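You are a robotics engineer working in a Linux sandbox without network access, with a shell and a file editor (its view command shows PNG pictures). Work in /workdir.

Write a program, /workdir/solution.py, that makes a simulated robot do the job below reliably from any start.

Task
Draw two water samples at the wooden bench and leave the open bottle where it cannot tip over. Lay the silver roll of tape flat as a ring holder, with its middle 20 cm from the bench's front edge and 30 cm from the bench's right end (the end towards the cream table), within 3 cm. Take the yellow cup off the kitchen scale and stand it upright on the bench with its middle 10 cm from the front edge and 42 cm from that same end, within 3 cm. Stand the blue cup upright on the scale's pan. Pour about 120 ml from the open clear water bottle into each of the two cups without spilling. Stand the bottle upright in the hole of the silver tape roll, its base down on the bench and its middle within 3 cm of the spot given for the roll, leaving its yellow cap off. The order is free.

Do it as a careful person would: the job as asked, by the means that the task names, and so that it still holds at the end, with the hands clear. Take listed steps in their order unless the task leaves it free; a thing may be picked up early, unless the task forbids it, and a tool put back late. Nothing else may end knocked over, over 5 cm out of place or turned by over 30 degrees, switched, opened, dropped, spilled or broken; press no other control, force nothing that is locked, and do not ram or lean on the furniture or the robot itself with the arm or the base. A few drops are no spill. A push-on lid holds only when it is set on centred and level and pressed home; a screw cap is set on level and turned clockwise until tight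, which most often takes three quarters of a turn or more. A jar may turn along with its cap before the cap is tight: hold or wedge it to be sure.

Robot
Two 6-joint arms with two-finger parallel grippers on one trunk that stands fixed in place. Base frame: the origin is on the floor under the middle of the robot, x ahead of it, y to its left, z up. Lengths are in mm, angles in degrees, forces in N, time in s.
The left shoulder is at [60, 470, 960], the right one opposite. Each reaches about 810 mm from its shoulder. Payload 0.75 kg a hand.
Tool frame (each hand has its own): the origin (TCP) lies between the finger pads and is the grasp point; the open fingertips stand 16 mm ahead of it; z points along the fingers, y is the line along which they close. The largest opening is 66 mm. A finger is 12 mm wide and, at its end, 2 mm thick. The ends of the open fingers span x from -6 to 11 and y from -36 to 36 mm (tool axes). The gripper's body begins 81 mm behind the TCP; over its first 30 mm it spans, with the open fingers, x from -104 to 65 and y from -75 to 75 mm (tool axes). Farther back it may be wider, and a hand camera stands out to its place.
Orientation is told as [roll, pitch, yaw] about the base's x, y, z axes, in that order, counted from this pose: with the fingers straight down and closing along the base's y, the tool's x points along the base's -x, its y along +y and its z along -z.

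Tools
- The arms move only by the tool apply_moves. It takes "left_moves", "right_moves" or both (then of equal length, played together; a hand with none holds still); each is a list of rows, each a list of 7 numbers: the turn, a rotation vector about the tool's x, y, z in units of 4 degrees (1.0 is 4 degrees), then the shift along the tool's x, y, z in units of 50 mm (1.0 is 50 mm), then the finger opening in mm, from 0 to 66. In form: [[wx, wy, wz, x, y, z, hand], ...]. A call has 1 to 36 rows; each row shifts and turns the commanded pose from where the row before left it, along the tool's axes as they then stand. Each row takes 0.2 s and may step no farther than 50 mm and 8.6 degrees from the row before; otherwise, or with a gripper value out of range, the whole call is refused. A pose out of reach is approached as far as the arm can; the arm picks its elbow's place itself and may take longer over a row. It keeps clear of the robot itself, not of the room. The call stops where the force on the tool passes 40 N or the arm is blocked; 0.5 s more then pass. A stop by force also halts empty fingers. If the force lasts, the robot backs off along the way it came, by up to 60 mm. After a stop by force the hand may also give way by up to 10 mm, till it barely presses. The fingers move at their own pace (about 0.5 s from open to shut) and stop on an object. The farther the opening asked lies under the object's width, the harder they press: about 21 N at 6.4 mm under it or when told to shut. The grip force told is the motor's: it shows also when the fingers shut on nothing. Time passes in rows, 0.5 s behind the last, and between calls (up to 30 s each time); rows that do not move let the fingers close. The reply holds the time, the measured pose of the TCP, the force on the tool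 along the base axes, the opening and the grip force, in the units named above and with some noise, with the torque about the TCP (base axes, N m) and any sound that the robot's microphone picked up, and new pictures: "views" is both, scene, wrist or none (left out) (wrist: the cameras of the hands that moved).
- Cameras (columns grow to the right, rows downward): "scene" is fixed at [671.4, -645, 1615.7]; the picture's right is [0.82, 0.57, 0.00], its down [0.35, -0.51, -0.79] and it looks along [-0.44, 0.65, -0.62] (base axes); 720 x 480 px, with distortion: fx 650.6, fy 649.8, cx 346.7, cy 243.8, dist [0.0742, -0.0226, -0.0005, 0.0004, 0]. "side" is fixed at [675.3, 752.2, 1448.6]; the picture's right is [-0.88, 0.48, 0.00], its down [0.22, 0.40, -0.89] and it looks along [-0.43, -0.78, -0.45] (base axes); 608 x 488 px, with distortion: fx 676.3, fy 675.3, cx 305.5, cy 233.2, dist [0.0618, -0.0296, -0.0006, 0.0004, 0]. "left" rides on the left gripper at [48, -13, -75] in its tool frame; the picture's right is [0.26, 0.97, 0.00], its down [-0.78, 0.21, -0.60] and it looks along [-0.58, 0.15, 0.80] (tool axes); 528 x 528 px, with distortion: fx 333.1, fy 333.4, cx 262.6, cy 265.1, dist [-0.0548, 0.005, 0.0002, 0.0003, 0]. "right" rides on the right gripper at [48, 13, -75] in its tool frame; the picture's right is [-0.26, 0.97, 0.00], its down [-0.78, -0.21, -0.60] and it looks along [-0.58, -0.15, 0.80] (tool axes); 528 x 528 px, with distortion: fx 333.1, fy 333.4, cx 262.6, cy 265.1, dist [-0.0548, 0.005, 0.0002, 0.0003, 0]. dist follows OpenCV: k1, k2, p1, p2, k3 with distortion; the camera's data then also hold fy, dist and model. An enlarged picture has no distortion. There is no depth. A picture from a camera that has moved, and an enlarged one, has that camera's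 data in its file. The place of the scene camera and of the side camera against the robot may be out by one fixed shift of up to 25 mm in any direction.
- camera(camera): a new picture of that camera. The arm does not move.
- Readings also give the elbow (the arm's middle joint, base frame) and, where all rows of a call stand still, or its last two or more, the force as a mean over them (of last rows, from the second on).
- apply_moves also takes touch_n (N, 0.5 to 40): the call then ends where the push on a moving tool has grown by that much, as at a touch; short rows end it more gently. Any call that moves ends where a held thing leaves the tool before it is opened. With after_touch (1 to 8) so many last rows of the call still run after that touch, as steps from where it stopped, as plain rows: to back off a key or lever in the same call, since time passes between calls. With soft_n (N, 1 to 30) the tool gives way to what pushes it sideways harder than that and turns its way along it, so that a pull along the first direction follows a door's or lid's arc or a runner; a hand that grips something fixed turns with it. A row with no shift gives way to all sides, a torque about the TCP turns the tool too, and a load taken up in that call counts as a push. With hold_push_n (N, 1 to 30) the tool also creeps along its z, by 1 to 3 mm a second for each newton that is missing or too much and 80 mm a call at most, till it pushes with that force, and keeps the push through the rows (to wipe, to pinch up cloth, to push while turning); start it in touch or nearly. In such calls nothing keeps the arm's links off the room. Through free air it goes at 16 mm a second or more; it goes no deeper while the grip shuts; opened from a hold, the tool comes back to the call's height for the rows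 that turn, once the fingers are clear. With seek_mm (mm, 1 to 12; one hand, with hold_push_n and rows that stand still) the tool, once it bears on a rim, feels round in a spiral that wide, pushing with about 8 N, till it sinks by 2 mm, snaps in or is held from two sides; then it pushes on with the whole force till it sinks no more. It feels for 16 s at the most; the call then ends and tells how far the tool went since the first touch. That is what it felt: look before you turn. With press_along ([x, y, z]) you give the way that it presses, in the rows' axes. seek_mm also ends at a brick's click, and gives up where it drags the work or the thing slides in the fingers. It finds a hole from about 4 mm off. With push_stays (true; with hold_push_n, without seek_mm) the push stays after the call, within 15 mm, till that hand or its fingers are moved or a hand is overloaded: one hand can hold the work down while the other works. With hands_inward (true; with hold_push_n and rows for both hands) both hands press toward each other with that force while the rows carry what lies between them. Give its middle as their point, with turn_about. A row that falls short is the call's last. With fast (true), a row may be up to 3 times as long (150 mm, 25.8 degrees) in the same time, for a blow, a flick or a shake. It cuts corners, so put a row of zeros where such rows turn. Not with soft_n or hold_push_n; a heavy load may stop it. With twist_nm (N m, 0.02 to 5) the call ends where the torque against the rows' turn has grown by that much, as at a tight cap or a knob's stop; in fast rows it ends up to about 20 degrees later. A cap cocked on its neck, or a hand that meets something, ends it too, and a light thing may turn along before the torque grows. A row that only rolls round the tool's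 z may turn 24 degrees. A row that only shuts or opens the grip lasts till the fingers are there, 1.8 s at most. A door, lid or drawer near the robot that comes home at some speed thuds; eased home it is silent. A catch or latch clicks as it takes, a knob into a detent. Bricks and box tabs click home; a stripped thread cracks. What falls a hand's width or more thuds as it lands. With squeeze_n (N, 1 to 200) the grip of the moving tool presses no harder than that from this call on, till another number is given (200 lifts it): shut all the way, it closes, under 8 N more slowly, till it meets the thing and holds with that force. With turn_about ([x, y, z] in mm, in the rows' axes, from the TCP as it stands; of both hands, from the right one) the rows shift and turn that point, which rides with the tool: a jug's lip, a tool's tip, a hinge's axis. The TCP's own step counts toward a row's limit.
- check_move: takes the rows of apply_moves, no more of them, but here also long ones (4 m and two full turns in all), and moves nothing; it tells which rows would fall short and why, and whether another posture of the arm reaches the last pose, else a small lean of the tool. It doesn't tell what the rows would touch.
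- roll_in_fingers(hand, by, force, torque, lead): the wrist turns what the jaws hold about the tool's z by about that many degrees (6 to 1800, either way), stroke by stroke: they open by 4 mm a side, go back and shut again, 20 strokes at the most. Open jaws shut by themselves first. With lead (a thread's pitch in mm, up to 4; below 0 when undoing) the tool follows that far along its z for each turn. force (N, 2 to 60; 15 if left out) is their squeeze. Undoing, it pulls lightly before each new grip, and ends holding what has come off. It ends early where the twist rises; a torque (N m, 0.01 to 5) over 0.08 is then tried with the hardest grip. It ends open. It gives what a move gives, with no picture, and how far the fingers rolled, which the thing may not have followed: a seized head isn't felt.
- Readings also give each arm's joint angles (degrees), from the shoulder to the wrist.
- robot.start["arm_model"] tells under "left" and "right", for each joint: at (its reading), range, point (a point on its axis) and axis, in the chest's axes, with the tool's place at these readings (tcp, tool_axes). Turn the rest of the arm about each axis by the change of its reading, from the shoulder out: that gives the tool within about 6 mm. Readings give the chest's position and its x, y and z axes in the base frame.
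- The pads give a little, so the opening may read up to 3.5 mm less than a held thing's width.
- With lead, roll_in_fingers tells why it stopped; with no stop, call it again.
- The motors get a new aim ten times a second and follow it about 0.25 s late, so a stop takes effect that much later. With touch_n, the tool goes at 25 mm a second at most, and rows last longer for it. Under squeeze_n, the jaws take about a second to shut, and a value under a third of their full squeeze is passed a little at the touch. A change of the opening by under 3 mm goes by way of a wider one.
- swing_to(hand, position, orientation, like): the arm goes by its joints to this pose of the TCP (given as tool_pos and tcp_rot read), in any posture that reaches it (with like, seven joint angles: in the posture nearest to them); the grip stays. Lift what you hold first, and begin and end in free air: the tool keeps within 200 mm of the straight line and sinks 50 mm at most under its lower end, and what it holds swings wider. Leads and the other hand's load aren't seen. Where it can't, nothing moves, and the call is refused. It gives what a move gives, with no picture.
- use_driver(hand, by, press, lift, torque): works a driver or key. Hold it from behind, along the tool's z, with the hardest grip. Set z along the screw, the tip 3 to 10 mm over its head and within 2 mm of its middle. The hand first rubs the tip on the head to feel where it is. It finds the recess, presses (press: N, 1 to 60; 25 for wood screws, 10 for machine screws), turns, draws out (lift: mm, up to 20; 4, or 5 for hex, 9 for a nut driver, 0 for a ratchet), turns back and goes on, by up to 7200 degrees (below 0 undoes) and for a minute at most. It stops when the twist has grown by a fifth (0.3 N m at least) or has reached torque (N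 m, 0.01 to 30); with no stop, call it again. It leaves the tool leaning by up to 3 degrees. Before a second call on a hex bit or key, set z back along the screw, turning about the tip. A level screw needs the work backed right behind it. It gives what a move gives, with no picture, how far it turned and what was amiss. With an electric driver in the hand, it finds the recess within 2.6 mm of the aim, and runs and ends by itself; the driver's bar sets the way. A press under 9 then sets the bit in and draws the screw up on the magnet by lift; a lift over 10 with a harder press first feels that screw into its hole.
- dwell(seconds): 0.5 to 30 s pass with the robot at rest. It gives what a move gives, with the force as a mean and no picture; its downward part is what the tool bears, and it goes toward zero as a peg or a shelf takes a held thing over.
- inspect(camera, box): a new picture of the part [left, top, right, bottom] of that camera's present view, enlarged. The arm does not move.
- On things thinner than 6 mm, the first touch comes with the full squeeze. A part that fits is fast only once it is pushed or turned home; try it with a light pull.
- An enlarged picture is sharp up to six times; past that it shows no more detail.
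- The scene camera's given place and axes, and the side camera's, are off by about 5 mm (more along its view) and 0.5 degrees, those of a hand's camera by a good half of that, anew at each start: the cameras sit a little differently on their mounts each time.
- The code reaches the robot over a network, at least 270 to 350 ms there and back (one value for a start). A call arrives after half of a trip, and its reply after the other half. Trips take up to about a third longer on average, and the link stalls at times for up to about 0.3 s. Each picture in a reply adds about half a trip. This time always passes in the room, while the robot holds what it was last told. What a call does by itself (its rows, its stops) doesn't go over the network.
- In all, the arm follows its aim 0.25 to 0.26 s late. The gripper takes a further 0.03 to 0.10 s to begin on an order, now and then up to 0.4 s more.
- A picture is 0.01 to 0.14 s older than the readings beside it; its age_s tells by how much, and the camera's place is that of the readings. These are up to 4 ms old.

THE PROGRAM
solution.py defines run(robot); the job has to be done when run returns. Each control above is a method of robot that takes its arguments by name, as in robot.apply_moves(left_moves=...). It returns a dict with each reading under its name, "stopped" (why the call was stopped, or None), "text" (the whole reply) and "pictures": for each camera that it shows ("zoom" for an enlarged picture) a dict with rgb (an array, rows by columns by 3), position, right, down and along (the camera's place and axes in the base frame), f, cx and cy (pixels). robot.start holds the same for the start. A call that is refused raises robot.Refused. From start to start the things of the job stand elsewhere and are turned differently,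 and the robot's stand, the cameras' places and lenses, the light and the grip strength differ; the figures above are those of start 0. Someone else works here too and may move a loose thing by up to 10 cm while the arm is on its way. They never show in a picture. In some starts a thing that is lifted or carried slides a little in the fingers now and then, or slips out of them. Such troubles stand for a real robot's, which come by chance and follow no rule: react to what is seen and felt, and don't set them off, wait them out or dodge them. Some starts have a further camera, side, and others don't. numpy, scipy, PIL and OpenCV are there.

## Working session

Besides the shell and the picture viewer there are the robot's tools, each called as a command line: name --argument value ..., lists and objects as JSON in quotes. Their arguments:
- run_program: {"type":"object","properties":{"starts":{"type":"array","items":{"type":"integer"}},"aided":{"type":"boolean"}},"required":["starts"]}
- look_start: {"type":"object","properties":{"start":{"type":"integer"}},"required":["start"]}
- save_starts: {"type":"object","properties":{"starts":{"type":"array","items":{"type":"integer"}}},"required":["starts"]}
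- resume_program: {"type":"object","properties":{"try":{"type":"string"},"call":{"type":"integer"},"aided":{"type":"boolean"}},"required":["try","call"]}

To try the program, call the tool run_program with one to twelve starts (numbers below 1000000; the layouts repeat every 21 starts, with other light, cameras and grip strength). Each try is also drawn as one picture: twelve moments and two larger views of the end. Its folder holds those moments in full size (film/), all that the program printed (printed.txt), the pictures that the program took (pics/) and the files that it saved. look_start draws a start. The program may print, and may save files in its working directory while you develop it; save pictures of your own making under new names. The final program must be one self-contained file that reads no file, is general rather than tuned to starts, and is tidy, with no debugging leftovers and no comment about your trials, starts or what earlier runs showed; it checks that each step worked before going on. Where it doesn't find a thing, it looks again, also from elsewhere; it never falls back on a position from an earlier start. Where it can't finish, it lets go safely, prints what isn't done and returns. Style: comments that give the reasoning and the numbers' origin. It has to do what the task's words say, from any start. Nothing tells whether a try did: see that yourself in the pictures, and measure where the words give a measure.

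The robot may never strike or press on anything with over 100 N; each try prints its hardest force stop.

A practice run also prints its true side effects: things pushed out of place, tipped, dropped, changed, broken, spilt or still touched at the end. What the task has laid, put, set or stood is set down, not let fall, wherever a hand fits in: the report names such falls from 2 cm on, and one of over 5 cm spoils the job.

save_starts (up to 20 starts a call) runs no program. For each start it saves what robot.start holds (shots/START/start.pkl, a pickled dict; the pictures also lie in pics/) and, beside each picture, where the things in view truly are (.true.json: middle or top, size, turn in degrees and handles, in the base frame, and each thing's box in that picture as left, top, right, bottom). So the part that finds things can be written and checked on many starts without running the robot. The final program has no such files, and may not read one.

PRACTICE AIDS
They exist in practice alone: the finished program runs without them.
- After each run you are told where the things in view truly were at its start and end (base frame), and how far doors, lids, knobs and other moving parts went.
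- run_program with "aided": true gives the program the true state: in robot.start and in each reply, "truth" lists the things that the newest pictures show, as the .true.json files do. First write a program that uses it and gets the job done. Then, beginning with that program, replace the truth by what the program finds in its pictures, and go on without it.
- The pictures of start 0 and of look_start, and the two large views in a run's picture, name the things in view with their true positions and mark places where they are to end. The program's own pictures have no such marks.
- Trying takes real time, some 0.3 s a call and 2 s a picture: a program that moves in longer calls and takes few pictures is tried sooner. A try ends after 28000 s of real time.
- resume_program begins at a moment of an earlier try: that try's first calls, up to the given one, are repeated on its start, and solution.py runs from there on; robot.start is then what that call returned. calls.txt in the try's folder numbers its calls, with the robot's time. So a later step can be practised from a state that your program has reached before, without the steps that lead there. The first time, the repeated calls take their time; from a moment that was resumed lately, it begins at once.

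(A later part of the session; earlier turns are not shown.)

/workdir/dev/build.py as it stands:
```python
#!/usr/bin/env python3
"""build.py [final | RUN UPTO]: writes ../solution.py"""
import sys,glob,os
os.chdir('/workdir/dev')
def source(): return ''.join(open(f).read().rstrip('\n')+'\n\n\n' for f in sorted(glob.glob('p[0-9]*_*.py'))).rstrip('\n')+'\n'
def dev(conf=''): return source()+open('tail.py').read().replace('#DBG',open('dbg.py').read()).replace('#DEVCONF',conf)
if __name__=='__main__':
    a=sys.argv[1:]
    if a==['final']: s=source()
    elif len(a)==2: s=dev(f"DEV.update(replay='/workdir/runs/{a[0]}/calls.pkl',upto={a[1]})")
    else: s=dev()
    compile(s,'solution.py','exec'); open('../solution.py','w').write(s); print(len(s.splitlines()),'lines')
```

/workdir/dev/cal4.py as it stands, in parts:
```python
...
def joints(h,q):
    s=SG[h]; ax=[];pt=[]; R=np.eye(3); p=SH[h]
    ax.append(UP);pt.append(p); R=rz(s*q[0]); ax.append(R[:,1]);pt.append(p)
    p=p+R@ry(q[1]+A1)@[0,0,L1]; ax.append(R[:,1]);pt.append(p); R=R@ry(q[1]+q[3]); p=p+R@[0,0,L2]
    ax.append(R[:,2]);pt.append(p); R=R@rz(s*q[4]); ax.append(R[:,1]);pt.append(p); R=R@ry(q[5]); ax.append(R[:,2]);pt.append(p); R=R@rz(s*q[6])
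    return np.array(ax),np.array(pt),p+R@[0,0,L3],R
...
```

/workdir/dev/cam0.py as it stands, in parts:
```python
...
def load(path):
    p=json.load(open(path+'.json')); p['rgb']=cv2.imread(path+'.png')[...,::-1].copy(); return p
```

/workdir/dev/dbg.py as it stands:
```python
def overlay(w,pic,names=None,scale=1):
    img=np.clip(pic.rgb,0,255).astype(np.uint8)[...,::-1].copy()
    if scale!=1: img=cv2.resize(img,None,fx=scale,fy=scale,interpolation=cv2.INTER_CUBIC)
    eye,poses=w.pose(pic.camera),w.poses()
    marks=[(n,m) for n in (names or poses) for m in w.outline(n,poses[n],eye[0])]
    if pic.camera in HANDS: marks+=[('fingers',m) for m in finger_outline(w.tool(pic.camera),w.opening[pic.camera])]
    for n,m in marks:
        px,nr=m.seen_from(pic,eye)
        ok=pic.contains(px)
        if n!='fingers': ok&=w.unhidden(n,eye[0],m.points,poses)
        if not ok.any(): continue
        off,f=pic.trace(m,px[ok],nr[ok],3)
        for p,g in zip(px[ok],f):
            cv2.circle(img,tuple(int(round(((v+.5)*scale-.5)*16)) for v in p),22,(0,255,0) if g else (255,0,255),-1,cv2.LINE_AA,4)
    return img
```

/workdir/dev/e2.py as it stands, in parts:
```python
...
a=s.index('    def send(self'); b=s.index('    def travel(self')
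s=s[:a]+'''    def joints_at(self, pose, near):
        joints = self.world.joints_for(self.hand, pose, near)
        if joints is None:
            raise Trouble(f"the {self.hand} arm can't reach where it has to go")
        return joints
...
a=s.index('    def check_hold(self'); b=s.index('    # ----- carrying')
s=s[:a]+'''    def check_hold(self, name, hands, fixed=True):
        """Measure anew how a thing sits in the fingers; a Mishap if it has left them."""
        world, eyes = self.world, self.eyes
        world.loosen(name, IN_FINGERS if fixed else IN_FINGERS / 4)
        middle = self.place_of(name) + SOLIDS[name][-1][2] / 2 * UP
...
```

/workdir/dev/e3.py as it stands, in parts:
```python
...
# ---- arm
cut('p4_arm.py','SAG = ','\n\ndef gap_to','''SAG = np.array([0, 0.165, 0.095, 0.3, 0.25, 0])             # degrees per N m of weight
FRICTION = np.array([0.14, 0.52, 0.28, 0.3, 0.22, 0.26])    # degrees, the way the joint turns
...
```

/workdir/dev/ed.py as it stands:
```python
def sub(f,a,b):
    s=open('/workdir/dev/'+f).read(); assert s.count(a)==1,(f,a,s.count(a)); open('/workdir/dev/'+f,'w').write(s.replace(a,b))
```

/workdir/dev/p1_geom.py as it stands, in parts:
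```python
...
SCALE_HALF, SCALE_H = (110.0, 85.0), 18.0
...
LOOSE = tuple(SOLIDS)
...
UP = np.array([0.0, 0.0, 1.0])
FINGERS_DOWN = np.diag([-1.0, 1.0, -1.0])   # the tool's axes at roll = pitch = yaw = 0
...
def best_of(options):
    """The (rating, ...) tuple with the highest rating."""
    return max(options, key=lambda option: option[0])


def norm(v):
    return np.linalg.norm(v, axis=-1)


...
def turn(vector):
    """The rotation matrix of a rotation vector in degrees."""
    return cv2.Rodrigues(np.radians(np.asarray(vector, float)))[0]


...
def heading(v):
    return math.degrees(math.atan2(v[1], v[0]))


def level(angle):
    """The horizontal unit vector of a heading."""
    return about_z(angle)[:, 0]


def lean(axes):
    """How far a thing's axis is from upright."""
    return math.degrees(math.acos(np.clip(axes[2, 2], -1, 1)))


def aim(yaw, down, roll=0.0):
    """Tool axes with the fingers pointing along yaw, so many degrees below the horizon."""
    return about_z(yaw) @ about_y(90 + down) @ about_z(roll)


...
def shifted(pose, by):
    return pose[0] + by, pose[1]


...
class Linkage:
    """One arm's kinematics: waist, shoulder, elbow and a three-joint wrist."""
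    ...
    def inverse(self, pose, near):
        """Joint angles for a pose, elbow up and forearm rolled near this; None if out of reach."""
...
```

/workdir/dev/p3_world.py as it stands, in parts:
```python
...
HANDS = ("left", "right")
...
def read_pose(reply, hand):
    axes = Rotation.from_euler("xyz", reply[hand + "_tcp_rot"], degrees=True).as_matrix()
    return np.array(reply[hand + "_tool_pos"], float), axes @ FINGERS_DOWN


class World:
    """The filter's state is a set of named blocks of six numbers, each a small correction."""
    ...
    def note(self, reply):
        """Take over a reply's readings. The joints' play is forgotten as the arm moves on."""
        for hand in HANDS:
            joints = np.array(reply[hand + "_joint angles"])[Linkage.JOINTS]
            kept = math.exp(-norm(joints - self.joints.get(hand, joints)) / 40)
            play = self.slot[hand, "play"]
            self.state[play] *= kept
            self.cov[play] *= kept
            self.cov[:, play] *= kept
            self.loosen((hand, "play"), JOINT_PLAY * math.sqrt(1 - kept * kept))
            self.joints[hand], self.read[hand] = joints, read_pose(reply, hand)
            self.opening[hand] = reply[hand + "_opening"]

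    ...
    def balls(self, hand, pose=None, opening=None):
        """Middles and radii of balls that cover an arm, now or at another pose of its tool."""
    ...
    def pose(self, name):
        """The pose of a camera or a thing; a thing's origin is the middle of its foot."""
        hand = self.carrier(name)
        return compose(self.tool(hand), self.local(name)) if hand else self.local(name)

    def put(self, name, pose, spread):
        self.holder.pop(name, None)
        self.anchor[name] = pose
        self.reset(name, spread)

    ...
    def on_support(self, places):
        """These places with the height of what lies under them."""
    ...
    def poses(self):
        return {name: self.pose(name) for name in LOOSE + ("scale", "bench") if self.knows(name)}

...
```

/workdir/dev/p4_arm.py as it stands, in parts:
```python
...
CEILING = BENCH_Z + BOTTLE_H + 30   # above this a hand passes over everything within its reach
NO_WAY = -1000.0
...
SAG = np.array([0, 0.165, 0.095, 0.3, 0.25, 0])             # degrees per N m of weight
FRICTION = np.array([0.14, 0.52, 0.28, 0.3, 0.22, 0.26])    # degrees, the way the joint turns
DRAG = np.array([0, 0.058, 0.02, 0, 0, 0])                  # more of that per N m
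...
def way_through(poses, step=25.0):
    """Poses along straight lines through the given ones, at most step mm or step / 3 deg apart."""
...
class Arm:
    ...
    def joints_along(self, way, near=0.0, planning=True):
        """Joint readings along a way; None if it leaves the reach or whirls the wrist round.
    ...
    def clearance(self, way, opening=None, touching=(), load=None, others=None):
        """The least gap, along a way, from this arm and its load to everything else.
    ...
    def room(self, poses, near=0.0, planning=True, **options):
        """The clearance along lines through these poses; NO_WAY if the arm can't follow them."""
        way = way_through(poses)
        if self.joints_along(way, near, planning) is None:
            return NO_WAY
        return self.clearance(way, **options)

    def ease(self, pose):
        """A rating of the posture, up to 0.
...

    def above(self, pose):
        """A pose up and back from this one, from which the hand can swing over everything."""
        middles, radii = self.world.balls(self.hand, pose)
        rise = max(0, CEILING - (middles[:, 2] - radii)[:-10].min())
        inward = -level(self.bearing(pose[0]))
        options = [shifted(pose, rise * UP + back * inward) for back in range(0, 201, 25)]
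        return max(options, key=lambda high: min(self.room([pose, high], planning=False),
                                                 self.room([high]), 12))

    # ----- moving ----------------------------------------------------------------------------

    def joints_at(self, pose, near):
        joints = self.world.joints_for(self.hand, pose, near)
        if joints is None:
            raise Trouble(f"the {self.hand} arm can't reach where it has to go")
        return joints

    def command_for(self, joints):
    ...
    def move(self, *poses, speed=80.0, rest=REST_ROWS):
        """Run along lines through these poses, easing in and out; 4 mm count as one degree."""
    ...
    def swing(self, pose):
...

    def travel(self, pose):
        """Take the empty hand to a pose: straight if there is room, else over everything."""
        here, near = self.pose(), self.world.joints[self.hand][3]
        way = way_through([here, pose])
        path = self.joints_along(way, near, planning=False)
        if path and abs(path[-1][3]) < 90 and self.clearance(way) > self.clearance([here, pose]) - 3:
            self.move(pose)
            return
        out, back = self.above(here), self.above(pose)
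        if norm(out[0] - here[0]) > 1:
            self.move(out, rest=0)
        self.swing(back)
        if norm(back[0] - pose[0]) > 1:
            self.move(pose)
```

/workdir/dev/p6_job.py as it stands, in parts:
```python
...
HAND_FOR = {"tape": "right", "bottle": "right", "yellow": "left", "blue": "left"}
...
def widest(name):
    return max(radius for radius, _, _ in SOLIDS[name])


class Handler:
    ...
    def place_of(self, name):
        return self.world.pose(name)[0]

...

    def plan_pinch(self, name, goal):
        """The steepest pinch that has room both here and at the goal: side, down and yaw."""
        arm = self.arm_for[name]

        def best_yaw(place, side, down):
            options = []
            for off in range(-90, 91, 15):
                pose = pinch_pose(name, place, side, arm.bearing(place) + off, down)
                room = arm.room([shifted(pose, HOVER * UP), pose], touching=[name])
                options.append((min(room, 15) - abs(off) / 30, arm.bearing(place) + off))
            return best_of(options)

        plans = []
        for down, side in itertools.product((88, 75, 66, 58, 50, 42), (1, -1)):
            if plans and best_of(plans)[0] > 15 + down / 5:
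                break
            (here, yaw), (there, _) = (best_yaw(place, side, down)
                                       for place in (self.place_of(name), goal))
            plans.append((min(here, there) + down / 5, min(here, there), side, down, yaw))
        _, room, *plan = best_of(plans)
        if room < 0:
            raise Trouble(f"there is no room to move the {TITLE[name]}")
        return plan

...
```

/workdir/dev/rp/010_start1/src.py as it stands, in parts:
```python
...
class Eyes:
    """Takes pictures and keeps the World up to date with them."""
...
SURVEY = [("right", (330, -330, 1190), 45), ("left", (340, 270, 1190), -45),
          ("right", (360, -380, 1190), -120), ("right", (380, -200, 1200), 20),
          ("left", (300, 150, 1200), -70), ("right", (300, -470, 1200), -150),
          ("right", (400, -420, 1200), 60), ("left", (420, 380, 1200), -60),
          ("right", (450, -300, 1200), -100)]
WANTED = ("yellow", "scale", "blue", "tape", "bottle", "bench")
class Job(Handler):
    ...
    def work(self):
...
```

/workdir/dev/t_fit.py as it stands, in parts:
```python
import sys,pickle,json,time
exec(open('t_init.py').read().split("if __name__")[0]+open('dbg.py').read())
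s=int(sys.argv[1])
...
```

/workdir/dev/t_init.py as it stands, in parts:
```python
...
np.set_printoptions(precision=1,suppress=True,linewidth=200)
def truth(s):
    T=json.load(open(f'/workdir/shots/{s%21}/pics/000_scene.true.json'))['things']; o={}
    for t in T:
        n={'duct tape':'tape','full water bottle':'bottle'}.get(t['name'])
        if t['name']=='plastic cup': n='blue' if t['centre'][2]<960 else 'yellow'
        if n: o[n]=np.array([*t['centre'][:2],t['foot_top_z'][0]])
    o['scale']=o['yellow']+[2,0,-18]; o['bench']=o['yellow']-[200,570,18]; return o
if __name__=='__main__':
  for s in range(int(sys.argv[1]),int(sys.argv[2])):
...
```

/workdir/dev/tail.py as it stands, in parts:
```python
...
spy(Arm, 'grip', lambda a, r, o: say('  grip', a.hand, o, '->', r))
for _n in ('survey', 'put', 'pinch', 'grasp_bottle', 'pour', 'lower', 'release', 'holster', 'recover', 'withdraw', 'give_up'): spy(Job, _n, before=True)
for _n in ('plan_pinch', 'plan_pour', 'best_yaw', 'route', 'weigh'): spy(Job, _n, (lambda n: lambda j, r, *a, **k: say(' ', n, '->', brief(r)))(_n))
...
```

```bash
cd /workdir/dev; cat > mock.py <<'EOF'
#!/usr/bin/env python3
"""mock.py FIRST LAST [SEED]: the job's planning on a perfect kinematic robot; SEED moves a thing by up to 100 mm first"""
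import sys,pickle,json,time,build,traceback
exec(build.source()); exec('def truth'+open('t_init.py').read().split('def truth')[1].split("if __name__")[0])
np.set_printoptions(precision=0,suppress=True,linewidth=200)
SAG[:]=0;FRICTION[:]=0;DRAG[:]=0
class Bot:
    class Refused(Exception): pass
    def __init__(s,st):
        s.start=st; s.lk={h:Linkage(st,h) for h in HANDS}; s.p={h:read_pose(st,h) for h in HANDS}; s.q={h:np.array(st[h+'_joint angles'])[Linkage.JOINTS] for h in HANDS}; s.o={h:66 for h in HANDS}; s.t=0; s.n=0; s.worst={}
    def reply(s):
        r={'stopped':None,'time_s':s.t}; s.n+=1
        for h in HANDS:
            r[h+'_joint angles']=np.insert(s.q[h],2,0); r[h+'_tool_pos']=s.p[h][0]; r[h+'_opening']=s.o[h]
            r[h+'_tcp_rot']=Rotation.from_matrix(s.p[h][1]@FINGERS_DOWN).as_euler('xyz',degrees=True)
        return r
    def apply_moves(s,**k):
        (h,rows),=[(n[:-6],v) for n,v in k.items() if n.endswith('_moves')]; assert 1<=len(rows)<=36; way=[]
        for row in rows:
            assert norm(np.array(row[:3]))*4<=8.6 and norm(np.array(row[3:6]))<=1
            p,R=s.p[h]; s.p[h]=p+R@np.array(row[3:6])*50,R@turn(np.array(row[:3])*4); s.q[h]=s.lk[h].inverse(s.p[h],s.q[h][3]); s.t+=.2; way.append(s.p[h])
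            s.o[h]=max(row[6],{'bottle':59.5,'tape':19}.get(J.engaged.get(h),0))
        eng=J.engaged.get(h); c=J.arms[h].clearance(way[::2]+way[-1:],touching=[eng]+(['tape'] if eng=='bottle' and norm((J.place_of('bottle')-J.place_of('tape'))[:2])<5 else []),opening=s.o[h])
        if eng in J.world.holder and min(w[0][2] for w in way)-J.arms[h].pose()[0][2]+J.place_of(eng)[2]-J.world.on_support(J.place_of(eng))[2]<12: c=99
        if c<5: s.worst[STEP]=min(s.worst.get(STEP,99),round(c))
        return s.reply()
    def swing_to(s,hand,position,orientation,like):
        s.p[hand]=np.array(position),Rotation.from_euler('xyz',orientation,degrees=True).as_matrix()@FINGERS_DOWN; s.q[hand]=s.lk[hand].inverse(s.p[hand],like[4]); s.t+=4; OUT.append('S'+hand[0]); return s.reply()
    def dwell(s,seconds): s.t+=seconds; return s.reply()
Eyes.take=lambda s,*a,**k:[]
Eyes.study=lambda s,*a,**k:list(s.world.poses())
World.fit=lambda s,*a,**k:(list(s.poses()),[])
World.picture=lambda s,c,d:None
def survey(j):
    for n in WANTED: j.world.put(n,(T[n].astype(float),np.eye(3)),np.zeros(6))
    for h,p,y in SURVEY[:3]: j.arms[h].swing((np.array(p,float),aim(y,88)))
    OUT.clear()
Job.survey=survey
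def weigh(j):
    j.most=max(getattr(j,'most',77.5),lean(j.world.pose('bottle')[1])); return int(45+20*(j.most-77.5))
Job.weigh=weigh
def tag(cls,name,after=None):
    f=getattr(cls,name)
    def g(s,*a,**k):
        global STEP
        if not after: STEP=name+(':'+a[0] if a else ''); OUT.append('|'+(a[0] if name=='put' else name))
        r=f(s,*a,**k)
        if after: after(s,r,*a)
        return r
    setattr(cls,name,g)
for n in('put','pour','holster','withdraw'): tag(Job,n)
tag(Job,'plan_pinch',lambda j,r,n,g:OUT.append(f'{r[0]},{r[1]},{r[2]:.0f}'))
tag(Job,'carry',lambda j,r,n,*a:OUT.append('y{:.0f}e{:.0f}w{:.0f}'.format(heading(j.arm_for[n].pose()[1][:,1])-90,*j.world.joints[HAND_FOR[n]][[2,4]])))
tag(Job,'watch',lambda j,r,*a:OUT.append(f'W{len(j.lookouts)}'))
_print=print; print=lambda *a:OUT.append(a[0]) if 'holds' not in a[0] and 'Done' not in a[0] else None
for s in range(int(sys.argv[1]),int(sys.argv[2])):
    st=pickle.load(open(f'/workdir/shots/{s%21}/start.pkl','rb')); T=truth(s); OUT=[]; STEP=''; t0=time.time(); moved=''
    if len(sys.argv)>3:
        rng=np.random.default_rng(int(sys.argv[3])*1000+s)
        while True:
            n=rng.choice(['tape','bottle','blue']); p=T[n]+rng.uniform(50,100)*level(rng.uniform(0,360))
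            if all(norm((p-T[o])[:2])>widest(n)+widest(o)+8 for o in LOOSE if o!=n) and p[0]>T['bench'][0]+widest(n) and (abs(p-T['scale'])[:2]>np.add(SCALE_HALF,widest(n))).any(): break
        T[n]=p; moved=f'{n}{(p-T["bench"])[:2]}'
    bot=Bot(st); J=Job(bot)
    try: J.work()
    except Trouble as e: OUT.append('TROUBLE '+str(e))
    except Exception: OUT.append(traceback.format_exc()[-500:])
    _print(s,T['bench'][:2],moved,' '.join(OUT),bot.worst,f'{bot.t:.0f}s {bot.n}c cpu{time.time()-t0:.0f}',flush=True)
EOF
(python3 mock.py 0 4 & python3 mock.py 4 8; wait) 2>&1 | cut -c1-900
```

```text
0 [ 298. -450.]  |tape -1,88,43 y20e57w85 |pour Sr W15 y13e74w-46 |holster W2 y36e118w-31 |yellow 1,58,-39 y-56e61w57 |blue 1,66,-54 y-29e59w68 |pour W16 y20e70w-34 |holster W3 y36e118w-32 |withdraw {} 188s 84c cpu9
4 [ 248. -500.]  |tape -1,88,48 y35e78w76 |pour Sr W16 y50e85w-24 |holster W3 y35e133w-35 |yellow 1,58,-46 y-46e58w57 |blue 1,66,-62 y-44e59w69 |pour W15 y49e80w-21 |holster W3 y35e133w-35 |withdraw {} 193s 84c cpu10
1 [ 298. -450.]  |tape -1,88,44 y20e57w85 |pour Sr W15 y13e74w-46 |holster W2 y36e118w-31 |yellow 1,58,-39 y-56e61w57 |blue 1,66,-54 y-29e59w68 |pour W16 y20e70w-34 |holster W3 y36e118w-32 |withdraw {} 189s 84c cpu9
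5 [ 298. -450.]  |tape -1,88,43 y20e57w85 |pour Sr W16 y33e72w-22 |holster W4 y36e118w-31 |yellow 1,58,-39 y-56e61w57 |blue 1,66,-54 y-29e59w68 |pour W16 y20e70w-34 |holster W3 y36e118w-32 |withdraw {} 189s 84c cpu10
2 [ 248. -550.]  |tape -1,88,32 y30e82w73 |pour Sr W14 y16e102w-47 |holster W0 y30e133w-35 |yellow -1,42,-49 y-64e58w38 |blue 1,58,-64 y-40e59w59 |pour W14 y22e98w-37 |holster W1 y30e134w-36 |withdraw Sr {} 189s 87c cpu10
6 [ 298. -500.]  |tape -1,88,38 y32e63w82 |pour Sr W14 y35e83w-23 |holster W1 y32e124w-33 |yellow -1,42,-42 y-58e66w35 |blue 1,58,-58 y-33e59w59 |pour W14 y26e82w-27 |holster W1 y32e124w-33 |withdraw TROUBLE the right arm can't reach where it has to go {} 186s 84c cpu10
3 [ 248. -500.]  |tape -1,88,47 y35e78w76 |pour Sr W16 y50e85w-24 |holster W3 y35e133w-35 |yellow 1,58,-46 y-46e58w57 |blue 1,66,-62 y-44e59w69 |pour W15 y29e91w-30 |holster W3 y35e133w-35 |withdraw {} 192s 85c cpu10
7 [ 298. -500.]  |tape -1,88,36 y32e63w82 |pour Sr W14 y27e87w-30 |holster W1 y32e124w-33 |yellow -1,42,-42 y-58e66w35 |blue 1,58,-58 y-33e59w59 |pour W14 y26e82w-27 |holster W1 y32e124w-33 |withdraw TROUBLE the right arm can't reach where it has to go {} 183s 84c cpu9
```

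```bash
cd /workdir/dev; sed -i "s/    except Trouble as e: OUT.append('TROUBLE '+str(e))/    except Trouble as e: OUT.append('TROUBLE '+str(e)+' '+'>'.join(f.name for f in traceback.extract_tb(e.__traceback__) if f.name!='g')+str(J.world.joints))/" mock.py; python3 mock.py 6 7 | cut -c180-900
```

```text
32e124w-33 |withdraw TROUBLE the right arm can't reach where it has to go <module>>work>withdraw>travel>move{'left': array([  0., -19.,  91.,   0., 109.,   0.]), 'right': array([ 32.,  -7., 147.,   0., -46.,  -0.])} {} 186s 84c cpu9
```

```bash
cd /workdir/dev; cat > e4.py <<'EOF'
import sys; sys.path.insert(0,'/workdir/dev')
from ed import sub
def cut(f,a,b,new):
    s=open(f).read(); i=s.index(a); j=s.index(b,i) if b else len(s); open(f,'w').write(s[:i]+new+s[j:])
sub('p4_arm.py','''        if self.joints_along(way, near, planning) is None:
            return NO_WAY
''','''        path = self.joints_along(way, near, planning)
        if path is None or min(abs(joints[4]) for joints in path) < 6:  # a straight wrist whirls
            return NO_WAY
''')
cut('p4_arm.py','    def above(self','    # ----- moving','''    def above(self, pose, near=0.0):
        """A pose up and back from this one, from which the hand can swing over everything."""
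        bearing, options = self.bearing(pose[0]), []
        for pitch, back in itertools.product((0, 20), range(0, 201, 25)):
            high = pose[0] - back * level(bearing), turn(pitch * level(bearing - 90)) @ pose[1]
            middles, radii = self.world.balls(self.hand, high)
            high = shifted(high, max(0, CEILING - (middles[:, 2] - radii)[:-10].min()) * UP)
            room = min(self.room([pose, high], near, planning=False), self.room([high]), 12)
            options.append((room + self.ease(high) / 5 - pitch / 20 - back / 200, high))
        return best_of(options)[1]

''')
cut('p4_arm.py','    def travel(self',None,'''    def travel(self, pose):
        """Take the empty hand to a pose: straight if there is room, else over everything."""
        here, near = self.pose(), self.world.joints[self.hand][3]
        if (self.room([here, pose], near, planning=False) > self.clearance([here, pose]) - 3
                and abs(self.joints_along(way_through([here, pose]), near, False)[-1][3]) < 90):
            self.move(pose)
            return
        out, back = self.above(here, near), self.above(pose)
        if norm(out[0] - here[0]) > 1:
            self.move(out, rest=0)
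        self.swing(back)
        if norm(back[0] - pose[0]) > 1:
            self.move(pose)
''')
EOF
python3 e4.py; (python3 mock.py 6 14 & python3 mock.py 14 21; wait) 2>&1 | cut -c1-600; python3 build.py
```

```text
14 [ 248. -500.]  |tape -1,88,42 y35e78w76 |pour Sr W16 y42e90w-25 |holster W3 y35e132w-35 |yellow 1,58,-46 y-46e58w57 |blue 1,66,-63 y-44e59w69 |pour W15 y45e83w-21 |holster W3 y35e133w-35 |withdraw {} 194s 84c cpu9
6 [ 298. -500.]  |tape -1,88,38 y32e63w82 |pour Sr W14 y35e83w-23 |holster W1 y32e124w-33 |yellow -1,42,-42 y-58e66w35 |blue 1,58,-58 y-33e59w59 |pour W14 y26e82w-27 |holster W1 y32e124w-33 |withdraw Sr {} 195s 88c cpu11
15 [ 298. -450.]  |tape -1,88,44 y20e57w85 |pour Sr W15 y17e75w-41 |holster W2 y36e118w-31 |yellow 1,58,-39 y-56e61w57 |blue 1,66,-52 y-29e59w68 |pour W16 y20e70w-34 |holster W3 y36e118w-32 |withdraw Sr {} 193s 87c cpu10
7 [ 298. -500.]  |tape -1,88,36 y32e63w82 |pour Sr W14 y27e87w-30 |holster W1 y32e124w-33 |yellow -1,42,-42 y-58e66w35 |blue 1,58,-58 y-33e59w59 |pour W14 y18e83w-37 |holster W1 y32e124w-33 |withdraw Sr {} 189s 87c cpu10
16 [ 298. -450.]  |tape -1,88,48 y20e57w85 |pour Sr W16 y21e75w-36 |holster W2 y36e118w-31 |yellow 1,58,-39 y-56e61w57 |blue 1,66,-52 y-29e59w68 |pour W15 y20e70w-34 |holster W3 y36e118w-32 |withdraw Sr {} 198s 87c cpu10
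8 [ 248. -450.]  |tape -1,88,53 y40e68w80 |pour Sr W18 y21e84w-42 |holster W2 y40e126w-34 |yellow 1,66,-42 y-60e60w67 |blue 1,75,-58 y-33e62w78 |pour W17 y31e79w-27 |holster W4 y40e127w-34 |withdraw Sr {} 199s 88c cpu11
17 [ 298. -500.]  |tape -1,88,39 y32e63w82 |pour Sr W14 y35e83w-23 |holster W1 y32e124w-33 |yellow -1,42,-42 y-58e66w35 |blue 1,58,-58 y-33e59w59 |pour W14 y26e82w-27 |holster W1 y32e124w-33 |withdraw Sr {} 195s 88c cpu10
9 [ 248. -500.]  |tape -1,88,44 y35e78w76 |pour Sr W16 y42e90w-25 |holster W3 y35e132w-35 |yellow 1,58,-46 y-46e58w57 |blue 1,66,-62 y-44e59w69 |pour W15 y49e80w-21 |holster W3 y35e133w-35 |withdraw {} 193s 84c cpu11
18 [ 248. -450.]  |tape -1,88,49 y40e68w80 |pour Sr W18 y29e84w-33 |holster W4 y40e126w-33 |yellow 1,66,-42 y-60e60w67 |blue 1,75,-58 y-33e61w78 |pour W17 y31e79w-27 |holster W4 y40e126w-34 |withdraw Sr {} 197s 88c cpu10
10 [ 298. -450.]  |tape -1,88,45 y20e57w85 |pour Sr W16 y29e74w-26 |holster W3 y36e118w-31 |yellow 1,58,-39 y-56e61w57 |blue 1,66,-54 y-29e59w68 |pour W16 y20e70w-34 |holster W3 y36e118w-32 |withdraw Sr {} 195s 87c cpu10
19 [ 248. -450.]  |tape -1,88,48 y40e68w80 |pour Sr W18 y37e82w-25 |holster W4 y40e126w-33 |yellow 1,66,-42 y-60e60w67 |blue 1,75,-59 y-33e62w78 |pour W17 y19e80w-41 |holster W2 y40e126w-34 |withdraw Sr {} 196s 88c cpu10
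11 [ 298. -500.]  |tape -1,88,39 y32e63w82 |pour Sr W14 y35e83w-23 |holster W1 y32e124w-33 |yellow -1,50,-42 y-66e58w47 |blue 1,58,-58 y-33e58w59 |pour W14 y30e80w-23 |holster W2 y32e124w-33 |withdraw Sr {} 193s 87c cpu9
20 [ 298. -450.]  |tape -1,88,43 y20e57w85 |pour Sr W15 y13e74w-46 |holster W2 y36e118w-31 |yellow 1,58,-39 y-56e61w57 |blue 1,66,-53 y-29e59w68 |pour W15 y20e70w-34 |holster W3 y36e118w-32 |withdraw Sr {} 194s 87c cpu9
12 [ 248. -450.]  |tape -1,88,43 y40e68w80 |pour Sr W18 y41e80w-22 |holster W5 y40e126w-33 |yellow 1,66,-42 y-60e60w67 |blue 1,75,-59 y-33e62w78 |pour W17 y19e80w-41 |holster W2 y40e126w-34 |withdraw Sr {} 194s 88c cpu10
13 [ 248. -500.]  |tape -1,88,46 y35e78w76 |pour Sr W16 y62e73w-29 |holster W3 y35e132w-35 |yellow 1,58,-46 y-46e58w57 |blue 1,66,-63 y-44e59w69 |pour W15 y33e90w-27 |holster W3 y35e133w-35 |withdraw {} 193s 84c cpu9
1872 lines
```

run_program --starts '[0,2,6]'

```text
start 0: the program ran to its end; ended at 397 s after 198 calls; force stops 0; side effects: full bottle is still touched; picture: runs/011_start0/film.png
truly, at the start (base frame, mm): duct tape middle [395.0, -160.0, 924.0], turned -2.0 degrees; side bench top top [623.0, 300.0, 900.0], turned -90.0 degrees; plastic cup middle [498.0, 120.0, 968.0], turned -90.0 degrees; plastic cup middle [340.0, 90.0, 950.0], turned -90.0 degrees; kitchen scale pan top [518.0, 120.0, 918.0], turned -90.0 degrees; full water bottle middle [539.0, -36.0, 1006.0], turned 60.0 degrees; force gauge power button middle [363.0, 441.0, 942.0], slid to -0.0 (shut 0.0, open 2.0); force gauge zero button middle [367.0, 391.0, 942.0], slid to -0.0 (shut 0.0, open 2.0); force gauge anvil middle [456.0, 423.0, 961.0], slid to -0.0 (shut 0.0, open 12.0); force gauge middle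 [420.0, 420.0, 924.0], turned -86.0 degrees; rechargeable cell middle [421.0, 245.0, 905.0], turned -86.0 degrees; lid middle [350.0, 200.0, 906.0], turned -90.0 degrees; rechargeable cell middle [466.0, 245.0, 905.0], turned -97.0 degrees; bolt middle [590.0, 360.0, 909.0], turned -80.0 degrees; microfibre cloth middle [441.0, 749.0, 903.0]; nut middle [590.0, 295.0, 904.0], turned -30.0 degrees
truly, at the end (base frame, mm): duct tape middle [496.0, -151.0, 924.0], turned -24.0 degrees; side bench top top [623.0, 300.0, 900.0], turned -90.0 degrees; plastic cup middle [498.0, 120.0, 968.0], turned -90.0 degrees; plastic cup middle [340.0, 90.0, 950.0], turned -90.0 degrees; kitchen scale pan top [518.0, 120.0, 918.0], turned -90.0 degrees; full water bottle middle [494.0, -151.0, 1006.0], turned 70.0 degrees; kitchen scale tare button middle [414.0, 65.0, 919.0], slid to -0.0 (shut 0.0, open 2.0); kitchen scale middle [500.0, 120.0, 909.0], turned -90.0 degrees; rechargeable cell middle [466.0, 245.0, 905.0], turned -97.0 degrees; rechargeable cell middle [421.0, 245.0, 905.0], turned -86.0 degrees; lid middle [350.0, 200.0, 906.0], turned -90.0 degrees; funnel middle [800.0, -300.0, 962.0], turned -90.0 degrees; spray bottle trigger middle [831.0, -100.0, 1125.0], turned to -0.0 degrees (shut 0.0, open 20.0); force gauge anvil middle [456.0, 423.0, 961.0], slid to -0.0 (shut 0.0, open 12.0); force gauge zero button middle [367.0, 391.0, 942.0], slid to -0.0 (shut 0.0, open 2.0); nut middle [590.0, 295.0, 904.0], turned -30.0 degrees
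truly, parts that move: force gauge power button slides from 0 (shut) to 2 (open) mm: -0 at the start, -0 to -0 on the way, -0 at the end; force gauge zero button slides from 0 (shut) to 2 (open) mm: -0 at the start, -0 to -0 on the way, -0 at the end; force gauge anvil slides from 0 (shut) to 12 (open) mm: -0 at the start, -0 to -0 on the way, -0 at the end; kitchen scale tare button slides from 0 (shut) to 2 (open) mm: -0 at the start, -0 to -0 on the way, -0 at the end; cell charger front contact spring slides from 0 (shut) to 5 (open) mm: -0 at the start, -0 to -0 on the way, -0 at the end; cell charger back contact spring slides from 0 (shut) to 5 (open) mm: -0 at the start, -0 to -0 on the way, -0 at the end; spray bottle trigger turns from 0 (shut) to 20 (open) degrees: -0 at the start, -0 to -0 on the way, -0 at the end
The yellow cup holds 122 ml.
Trying again: the yellow cup is not where it was
Trying again: the yellow cup is not where it was
Trying again: the yellow cup is not where it was
Trying again: the yellow cup is not where it was
Trying again: the yellow cup is not where it was
Trying again: the yellow cup is not where it was
Trying again: the yellow cup is not where it was
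Trying again: the yellow cup is not where it was
Trying again: the yellow cup is not where it was
Trying again: the yellow cup is not where it was
Trying again: the yellow cup is not where it was
Trying again: the yellow cup is not where it was
Trying again: the yellow cup is not where it was
Trying again: the yellow cup is not where it was
Traceback (most recent call last):
  File "solution.py", line 1866, in run
    try: _run(REC)
         ~~~~^^^^^
  File "solution.py", line 1748, in run
    job.work()
    ~~~~~~~~^^
  File "solution.py", line 1743, in work
    raise Trouble("too many mishaps")
<run_path>.Trouble: too many mishaps

start 2: the program ran to its end; ended at 402 s after 193 calls; force stops 0; side effects: full bottle is still touched; picture: runs/011_start2/film.png
truly, at the start (base frame, mm): duct tape middle [371.0, -276.0, 924.0], turned -105.0 degrees; side bench top top [573.0, 200.0, 900.0], turned -90.0 degrees; plastic cup middle [448.0, 20.0, 968.0], turned -90.0 degrees; plastic cup middle [290.0, -10.0, 950.0], turned -90.0 degrees; kitchen scale pan top [468.0, 20.0, 918.0], turned -90.0 degrees; full water bottle middle [515.0, -131.0, 1006.0], turned 85.0 degrees; force gauge power button middle [313.0, 341.0, 942.0], slid to -0.0 (shut 0.0, open 2.0); force gauge anvil middle [406.0, 322.0, 961.0], slid to -0.0 (shut 0.0, open 12.0); force gauge zero button middle [317.0, 291.0, 942.0], slid to -0.0 (shut 0.0, open 2.0); force gauge middle [370.0, 320.0, 924.0], turned -86.0 degrees; microfibre cloth middle [391.0, 649.0, 903.0]; kitchen scale tare button middle [364.0, -35.0, 919.0], slid to -0.0 (shut 0.0, open 2.0); bolt middle [540.0, 260.0, 909.0], turned -80.0 degrees; sponge middle [620.0, 359.0, 916.0]; rechargeable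 cell middle [371.0, 145.0, 905.0], turned -86.0 degrees; rechargeable cell middle [416.0, 145.0, 905.0], turned -97.0 degrees
truly, at the end (base frame, mm): duct tape middle [452.0, -250.0, 924.0], turned -106.0 degrees; side bench top top [573.0, 200.0, 900.0], turned -90.0 degrees; plastic cup middle [448.0, 20.0, 968.0], turned -90.0 degrees; plastic cup middle [290.0, -10.0, 950.0], turned -90.0 degrees; kitchen scale pan top [468.0, 20.0, 918.0], turned -90.0 degrees; full water bottle middle [452.0, -251.0, 1006.0], turned 87.0 degrees; kitchen scale tare button middle [364.0, -35.0, 919.0], slid to -0.0 (shut 0.0, open 2.0); kitchen scale middle [450.0, 20.0, 909.0], turned -90.0 degrees; rechargeable cell middle [416.0, 145.0, 905.0], turned -97.0 degrees; rechargeable cell middle [371.0, 145.0, 905.0], turned -86.0 degrees; lid middle [300.0, 100.0, 906.0], turned -90.0 degrees; force gauge anvil middle [406.0, 322.0, 961.0], slid to -0.0 (shut 0.0, open 12.0); funnel middle [750.0, -400.0, 962.0], turned -90.0 degrees; force gauge zero button middle [317.0, 291.0, 942.0], slid to -0.0 (shut 0.0, open 2.0); nut middle [540.0, 195.0, 904.0], turned -30.0 degrees; spray bottle trigger middle [781.0, -200.0, 1125.0], turned to -0.0 degrees (shut 0.0, open 20.0)
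truly, parts that move: force gauge power button slides from 0 (shut) to 2 (open) mm: -0 at the start, -0 to -0 on the way, -0 at the end; force gauge anvil slides from 0 (shut) to 12 (open) mm: -0 at the start, -0 to -0 on the way, -0 at the end; force gauge zero button slides from 0 (shut) to 2 (open) mm: -0 at the start, -0 to -0 on the way, -0 at the end; kitchen scale tare button slides from 0 (shut) to 2 (open) mm: -0 at the start, -0 to -0 on the way, -0 at the end; cell charger front contact spring slides from 0 (shut) to 5 (open) mm: -0 at the start, -0 to -0 on the way, -0 at the end; cell charger back contact spring slides from 0 (shut) to 5 (open) mm: -0 at the start, -0 to -0 on the way, -0 at the end; spray bottle trigger turns from 0 (shut) to 20 (open) degrees: -0 at the start, -0 to -0 on the way, -0 at the end
The yellow cup holds 122 ml.
Trying again: the yellow cup is not where it was
Trying again: the yellow cup is not where it was
Trying again: the yellow cup is not where it was
Trying again: the yellow cup is not where it was
Trying again: the yellow cup is not where it was
Trying again: the yellow cup is not where it was
Trying again: the yellow cup is not where it was
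Trying again: the yellow cup is not where it was
Trying again: the yellow cup is not where it was
Trying again: the yellow cup is not where it was
Trying again: the yellow cup is not where it was
Trying again: the yellow cup is not where it was
Trying again: the yellow cup is not where it was
Trying again: the yellow cup is not where it was
Traceback (most recent call last):
  File "solution.py", line 1866, in run
    try: _run(REC)
         ~~~~^^^^^
  File "solution.py", line 1748, in run
    job.work()
    ~~~~~~~~^^
  File "solution.py", line 1743, in work
    raise Trouble("too many mishaps")
<run_path>.Trouble: too many mishaps

start 6: the program ran to its end; ended at 431 s after 207 calls; force stops 0; side effects: full bottle is still touched; picture: runs/011_start6/film.png
truly, at the start (base frame, mm): duct tape middle [372.0, -224.0, 924.0], turned -10.0 degrees; side bench top top [623.0, 250.0, 900.0], turned -90.0 degrees; plastic cup middle [498.0, 70.0, 968.0], turned -90.0 degrees; plastic cup middle [331.0, 29.0, 950.0], turned 101.0 degrees; kitchen scale pan top [518.0, 70.0, 918.0], turned -90.0 degrees; full water bottle middle [543.0, -77.0, 1006.0], turned 119.0 degrees; force gauge power button middle [363.0, 391.0, 942.0], slid to -0.0 (shut 0.0, open 2.0); force gauge zero button middle [367.0, 341.0, 942.0], slid to -0.0 (shut 0.0, open 2.0); force gauge anvil middle [456.0, 373.0, 961.0], slid to -0.0 (shut 0.0, open 12.0); force gauge middle [420.0, 370.0, 924.0], turned -86.0 degrees; microfibre cloth middle [441.0, 699.0, 903.0]; rechargeable cell middle [421.0, 195.0, 905.0], turned -86.0 degrees; rechargeable cell middle [466.0, 195.0, 905.0], turned -97.0 degrees; lid middle [350.0, 150.0, 906.0], turned -90.0 degrees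; bolt middle [590.0, 310.0, 909.0], turned -80.0 degrees; sponge middle [670.0, 409.0, 916.0]
truly, at the end (base frame, mm): duct tape middle [499.0, -195.0, 924.0], turned -13.0 degrees; side bench top top [623.0, 250.0, 900.0], turned -90.0 degrees; plastic cup middle [401.0, -79.0, 950.0], turned -108.0 degrees; plastic cup middle [331.0, 29.0, 950.0], turned 101.0 degrees; kitchen scale pan top [518.0, 70.0, 918.0], turned -90.0 degrees; full water bottle middle [498.0, -193.0, 1007.0], turned 117.0 degrees; kitchen scale tare button middle [414.0, 15.0, 919.0], slid to -0.0 (shut 0.0, open 2.0); kitchen scale middle [500.0, 70.0, 909.0], turned -90.0 degrees; lid middle [350.0, 150.0, 906.0], turned -90.0 degrees; rechargeable cell middle [421.0, 195.0, 905.0], turned -86.0 degrees; funnel middle [800.0, -350.0, 962.0], turned -90.0 degrees; spray bottle trigger middle [831.0, -150.0, 1125.0], turned to -0.0 degrees (shut 0.0, open 20.0); rechargeable cell middle [466.0, 195.0, 905.0], turned -97.0 degrees; force gauge zero button middle [367.0, 341.0, 942.0], slid to -0.0 (shut 0.0, open 2.0); cell charger front contact spring middle [692.0, 112.0, 932.0], slid to -0.0 (shut 0.0, open 5.0); spray bottle middle [867.0, -150.0, 1035.0], turned 0.0 degrees
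truly, parts that move: force gauge power button slides from 0 (shut) to 2 (open) mm: -0 at the start, -0 to -0 on the way, -0 at the end; force gauge zero button slides from 0 (shut) to 2 (open) mm: -0 at the start, -0 to -0 on the way, -0 at the end; force gauge anvil slides from 0 (shut) to 12 (open) mm: -0 at the start, -0 to -0 on the way, -0 at the end; kitchen scale tare button slides from 0 (shut) to 2 (open) mm: -0 at the start, -0 to -0 on the way, -0 at the end; cell charger front contact spring slides from 0 (shut) to 5 (open) mm: -0 at the start, -0 to -0 on the way, -0 at the end; cell charger back contact spring slides from 0 (shut) to 5 (open) mm: -0 at the start, -0 to -0 on the way, -0 at the end; spray bottle trigger turns from 0 (shut) to 20 (open) degrees: -0 at the start, -0 to -0 on the way, -0 at the end
The yellow cup holds 122 ml.
Trying again: the yellow cup is not where it was
Trying again: the blue cup is not where it was
Trying again: the blue cup is not where it was
Trying again: the blue cup is not where it was
Trying again: the blue cup is not where it was
Trying again: the blue cup is not where it was
Trying again: the blue cup is not where it was
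Trying again: the blue cup is not where it was
Trying again: the blue cup is not where it was
Trying again: the blue cup is not where it was
Trying again: the blue cup is not where it was
Trying again: the blue cup is not where it was
Trying again: the blue cup is not where it was
Traceback (most recent call last):
  File "solution.py", line 1866, in run
    try: _run(REC)
         ~~~~^^^^^
  File "solution.py", line 1748, in run
    job.work()
    ~~~~~~~~^^
  File "solution.py", line 1743, in work
    raise Trouble("too many mishaps")
<run_path>.Trouble: too many mishaps
```

```bash
cd /workdir; for s in 0 2 6; do ls -l --time-style=+%H:%M:%S runs/011_start$s/ov | awk '{print $6,$7}' | sed -n '2p;$p' | tr '\n' ' '; echo; done; sed -n '/>> pour/,$p' runs/011_start0/log.txt | cut -c1-175 | head -84
```

```text
21:34:37 000_left.jpg 21:59:29 198_left.jpg 
21:34:33 000_left.jpg 21:59:20 193_left.jpg 
21:34:35 000_left.jpg 22:00:51 207_left.jpg 
 32    77s >> pour yellow
 32    77s >> release right
 32    77s >> grasp_bottle
 33    84s   move right [ 345. -295. 1161.]y26d88 err[-0.4  1.9 -0.2] 0.1deg q[ 32  -3  74  -1 108  12] F18
 35    89s   swing right [ 442.  -82. 1206.]y26d4 err[0.4 0.6 0.1] 0.4deg q[ 56   1  96  85 -29 -82] F4
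 36    93s   move right [ 442.  -82. 1027.]y26d4 err[-1.7  0.7  0.4] 0.2deg q[ 56  15 116  43 -44 -32] F8
 37    93s   fit [right] seen   
 37    93s   search bottle 0.65 [541.2 -34.  900. ]
 37    93s   fit [right] seen bottle bottle=[540.1 -34.9 900. ] 
 38    98s   move right [ 506.  -52. 1002.]y26d4 err[ 0.1 -0.1 -0.6] 0.2deg q[ 51  27 102  39 -40 -30] F16
 39    98s   fit [right] seen   
 39    98s   search bottle 0.72 [540.1 -34.8 900. ]
 39    98s   fit [right] seen bottle bottle=[540.3 -34.4 900. ] 
 40   101s   move right [ 506.  -51. 1002.]y26d4 err[ 1.3 -2.6  0.6] 0.5deg q[ 51  27 101  39 -40 -30] F16
 41   102s   move right [ 506.  -51. 1002.]y26d4 err[-0.7 -0.1  0.2] 0.2deg q[ 51  27 101  39 -40 -30] F15
 42   104s   move right [ 518.  -45. 1002.]y26d4 err[-0.3  2.3 -0.4] 0.1deg q[ 51  29  98  39 -39 -31] F18
 43   106s   move right [ 518.  -45. 1002.]y26d4 err[ 2.2 -0.2  0.5] 0.4deg q[ 50  29  98  39 -38 -30] F6
 44   109s   move right [ 540.  -34. 1002.]y26d4 err[-0.  -0.6 -0.5] 0.2deg q[ 49  32  92  40 -36 -32] F17
 45   111s   grip right 0 -> 59.3
 45   111s   plan_pour -> 29.41
 46   115s   move left [ 425.  153. 1100.]y-42d85 err[ 0.4 -1.  -1. ] 0.2deg q[ 40  25  48   2 104   1] F23
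 47   115s   fit [left] seen bottle,scale  bottle@[100.8  -1.    6.1] foot[543.2 -38.3 901.4] lean1.1
 47   115s   search yellow 0.40 [502.9 119.4 918. ]
 47   115s   fit [left] seen yellow yellow=[502.2 119.  918. ] 
 48   115s   fit [left] seen scale scale=[505.1 119.1 900. ] 
 48   115s   weigh -> 45
 49   120s   move right [ 543.  -38. 1019.]y26d4 err[ 0.2 -0.4  0.1] 0.1deg q[ 49  31  91  42 -34 -34] F14
 52   120s   fit [right,scene,side] seen tape,yellow,blue,bottle,scale,bench  bottle@[100.3  -1.1  10.7] foot[543.9 -36.6 916.5] lean0.2
 52   120s   route -> [[ 541.  -38. 1036.]y26d4,[ 554.  -12. 1036.]y28d4,[ 567.   14. 1036.]y29d4,[ 567.   14. 1036.]y29d4]
 53   126s   move right [ 567.   14. 1036.]y29d4 err[-1.2 -1.2  0.1] 0.3deg q[ 50  38  74  50 -26 -46] F23
 57   126s   fit [left,right,scene,side] seen tape,yellow,blue,bottle,scale,bench  bottle@[100.4  -1.3  10.5] foot[569.2  11.6 935.4] lean0.3
 58   134s   move right [ 567.   13. 1036.]y29d4 err[-1.9  1.3  0.5] 0.3deg q[  50   38   73   50  -25 -107] F20
 62   134s   fit [left,right,scene,side] seen tape,yellow,blue,bottle,scale,bench  bottle@[100.5  -0.7  10.5] foot[615.6 -59.7 987.2] lean61.5
 63   142s   move right [ 566.   14. 1036.]y29d4 err[-2.4 -0.   1.5] 0.4deg q[  50   38   74   48  -26 -120] F6
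 65   142s   fit [left,right] seen bottle,yellow  bottle@[100.3  -0.5  10.8] foot[ 621.8  -66.6 1007.9] lean75.3
 66   142s   fit [left] seen scale scale=[506.1 118.  900. ] 
 66   142s   weigh -> 45
 67   146s   move right [ 566.   14. 1034.]y29d4 err[-2.  -0.8  1.3] 0.2deg q[  50   38   74   48  -26 -122] F3
 69   146s   fit [left,right] seen bottle,yellow  bottle@[100.3  -0.5  10.9] foot[ 621.1  -66.1 1012.3] lean78.1
 70   146s   fit [left] seen scale scale=[506.  117.9 900. ] 
 70   146s   weigh -> 48
 71   151s   move right [ 564.   15. 1033.]y29d3 err[-2.3 -1.   1.4] 0.9deg q[  50   38   74   48  -27 -124] F2
 73   151s   fit [left,right] seen bottle,yellow  bottle@[100.3  -0.5  11. ] foot[ 620.3  -64.6 1015.7] lean80.3
 74   151s   fit [left] seen scale scale=[506.3 117.8 900. ] 
 74   151s   weigh -> 75
 75   155s   move right [ 563.   16. 1033.]y30d3 err[-2.2 -0.7  1. ] 0.5deg q[  51   39   74   47  -27 -126] F3
 77   155s   fit [left,right] seen bottle,yellow  bottle@[100.2  -0.4  11. ] foot[ 619.2  -63.4 1021. ] lean83.7
 78   155s   fit [left] seen scale scale=[506.4 117.7 900. ] 
 78   155s   weigh -> 129
 79   160s   move right [ 568.   12. 1036.]y30d3 err[-0.1 -5.6  0.1] 1.0deg q[  50   38   74   45  -26 -124] F21
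 80   162s   move right [ 569.   12. 1042.]y30d2 err[ 1.  -0.1 -0. ] 0.9deg q[  50   38   74   45  -26 -125] F16
 82   162s   fit [left,right] seen bottle,yellow  bottle@[100.2  -0.4  11. ] foot[ 625.9  -70.9 1030.1] lean83.6
 83   162s   fit [left] seen scale scale=[506.5 117.6 900. ] 
 83   162s   weigh -> 150
 84   165s   move right [ 568.   11. 1041.]y30d2 err[-0.6 -2.3  0.9] 0.6deg q[  50   38   74   45  -26 -124] F28
 86   165s   fit [left,right] seen bottle,yellow  bottle@[100.2  -0.4  11. ] foot[ 625.2  -71.  1030.9] lean83.5
 87   165s   fit [left] seen scale scale=[506.6 117.6 900. ] 
 87   165s   weigh -> 154
 88   169s   move right [ 566.   10. 1042.]y30d2 err[ 0.6 -2.1  1. ] 0.5deg q[  50   37   75   45  -26 -124] F22
 90   169s   fit [left,right] seen bottle,yellow  bottle@[100.2  -0.4  11. ] foot[ 625.   -72.2 1031.8] lean83.5
 91   169s   fit [left] seen scale scale=[506.8 117.5 900. ] 
 91   169s   weigh -> 157
 92   173s   move right [ 569.   12. 1036.]y30d2 err[ 2.2 -1.8 -0.8] 0.5deg q[  50   38   75   44  -27 -124] F18
 93   175s   move right [ 569.   10. 1038.]y29d2 err[-0.2 -0.3  0.2] 0.4deg q[  50   38   75   44  -27 -124] F18
 95   175s   fit [left,right] seen bottle,yellow  bottle@[100.2  -0.4  11.1] foot[ 625.9  -72.6 1026.1] lean84.0
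 96   175s   fit [left] seen scale scale=[506.9 117.5 900. ] 
 96   175s   weigh -> 162
 97   183s   move right [ 568.    9. 1037.]y29d2 err[-0.9 -0.   1.7] 0.4deg q[ 50  38  75  44 -28 -39] F1
 98   183s   fit [left] seen scale scale=[506.8 117.5 900. ] 
 98   183s   weigh -> 167
 98   183s >> holster
 98   183s   best_yaw -> 35.59
 99   189s   move left [ 285.   11. 1089.]y-35d40 err[-0.9  0.5 -0.4] 0.1deg q[ 74   5  93 -40  50  61] F7
 99   189s   route -> [[ 569.   10. 1061.]y29d2,[ 534.  -73. 1061.]y32d3,[ 500. -155. 1061.]y36d5,[ 500. -155. 1061.]y36d5]
100   194s   move right [ 500. -155. 1061.]y36d5 err[-2.9  1.1  0.7] 0.5deg q[ 37   7 118   0 -30   0] F19
104   194s   fit [left,right,scene,side] seen tape,yellow,blue,bottle,scale,bench  bottle@[100.2  -0.6  11. ] foot[ 500.8 -149.8  963.9] lean0.5
105   200s   move right [ 499. -154. 1061.]y36d4 err[ 1.8 -0.3 -0.5] 0.5deg q[ 36   7 119  -2 -30   1] F5
106   201s   move right [ 499. -154. 1061.]y36d4 err[ 1.  -0.4 -0.1] 0.2deg q[ 36   7 119   0 -31   0] F14
107   204s   move right [ 499. -154. 1031.]y36d4 err[ 1.9 -1.3 -0.6] 0.6deg q[ 36  11 121   0 -36   0] F5
111   204s   fit [left,right,scene,side] seen tape,yellow,blue,bottle,scale,bench  bottle@[100.3  -1.   10.8] foot[ 499.4 -155.   927.6] lean0.4
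111   204s >> lower bottle [ 501.9 -152.3  900. ]
112   210s   move right [ 499. -154. 1004.]y35d4 err[-0.6  0.5  0.1] 0.5deg q[ 36  15 122   0 -41   0] F7
113   212s   move right [ 499. -154.  999.]y36d4 err[-3.4  1.8  0. ] 0.9deg q[ 36  15 122  -1 -43   1] F6
114   214s   move right [ 498. -152.  999.]y36d4 err[-3.3 -0.1  0. ] 0.5deg q[ 36  16 122  -1 -44   1] F7
```

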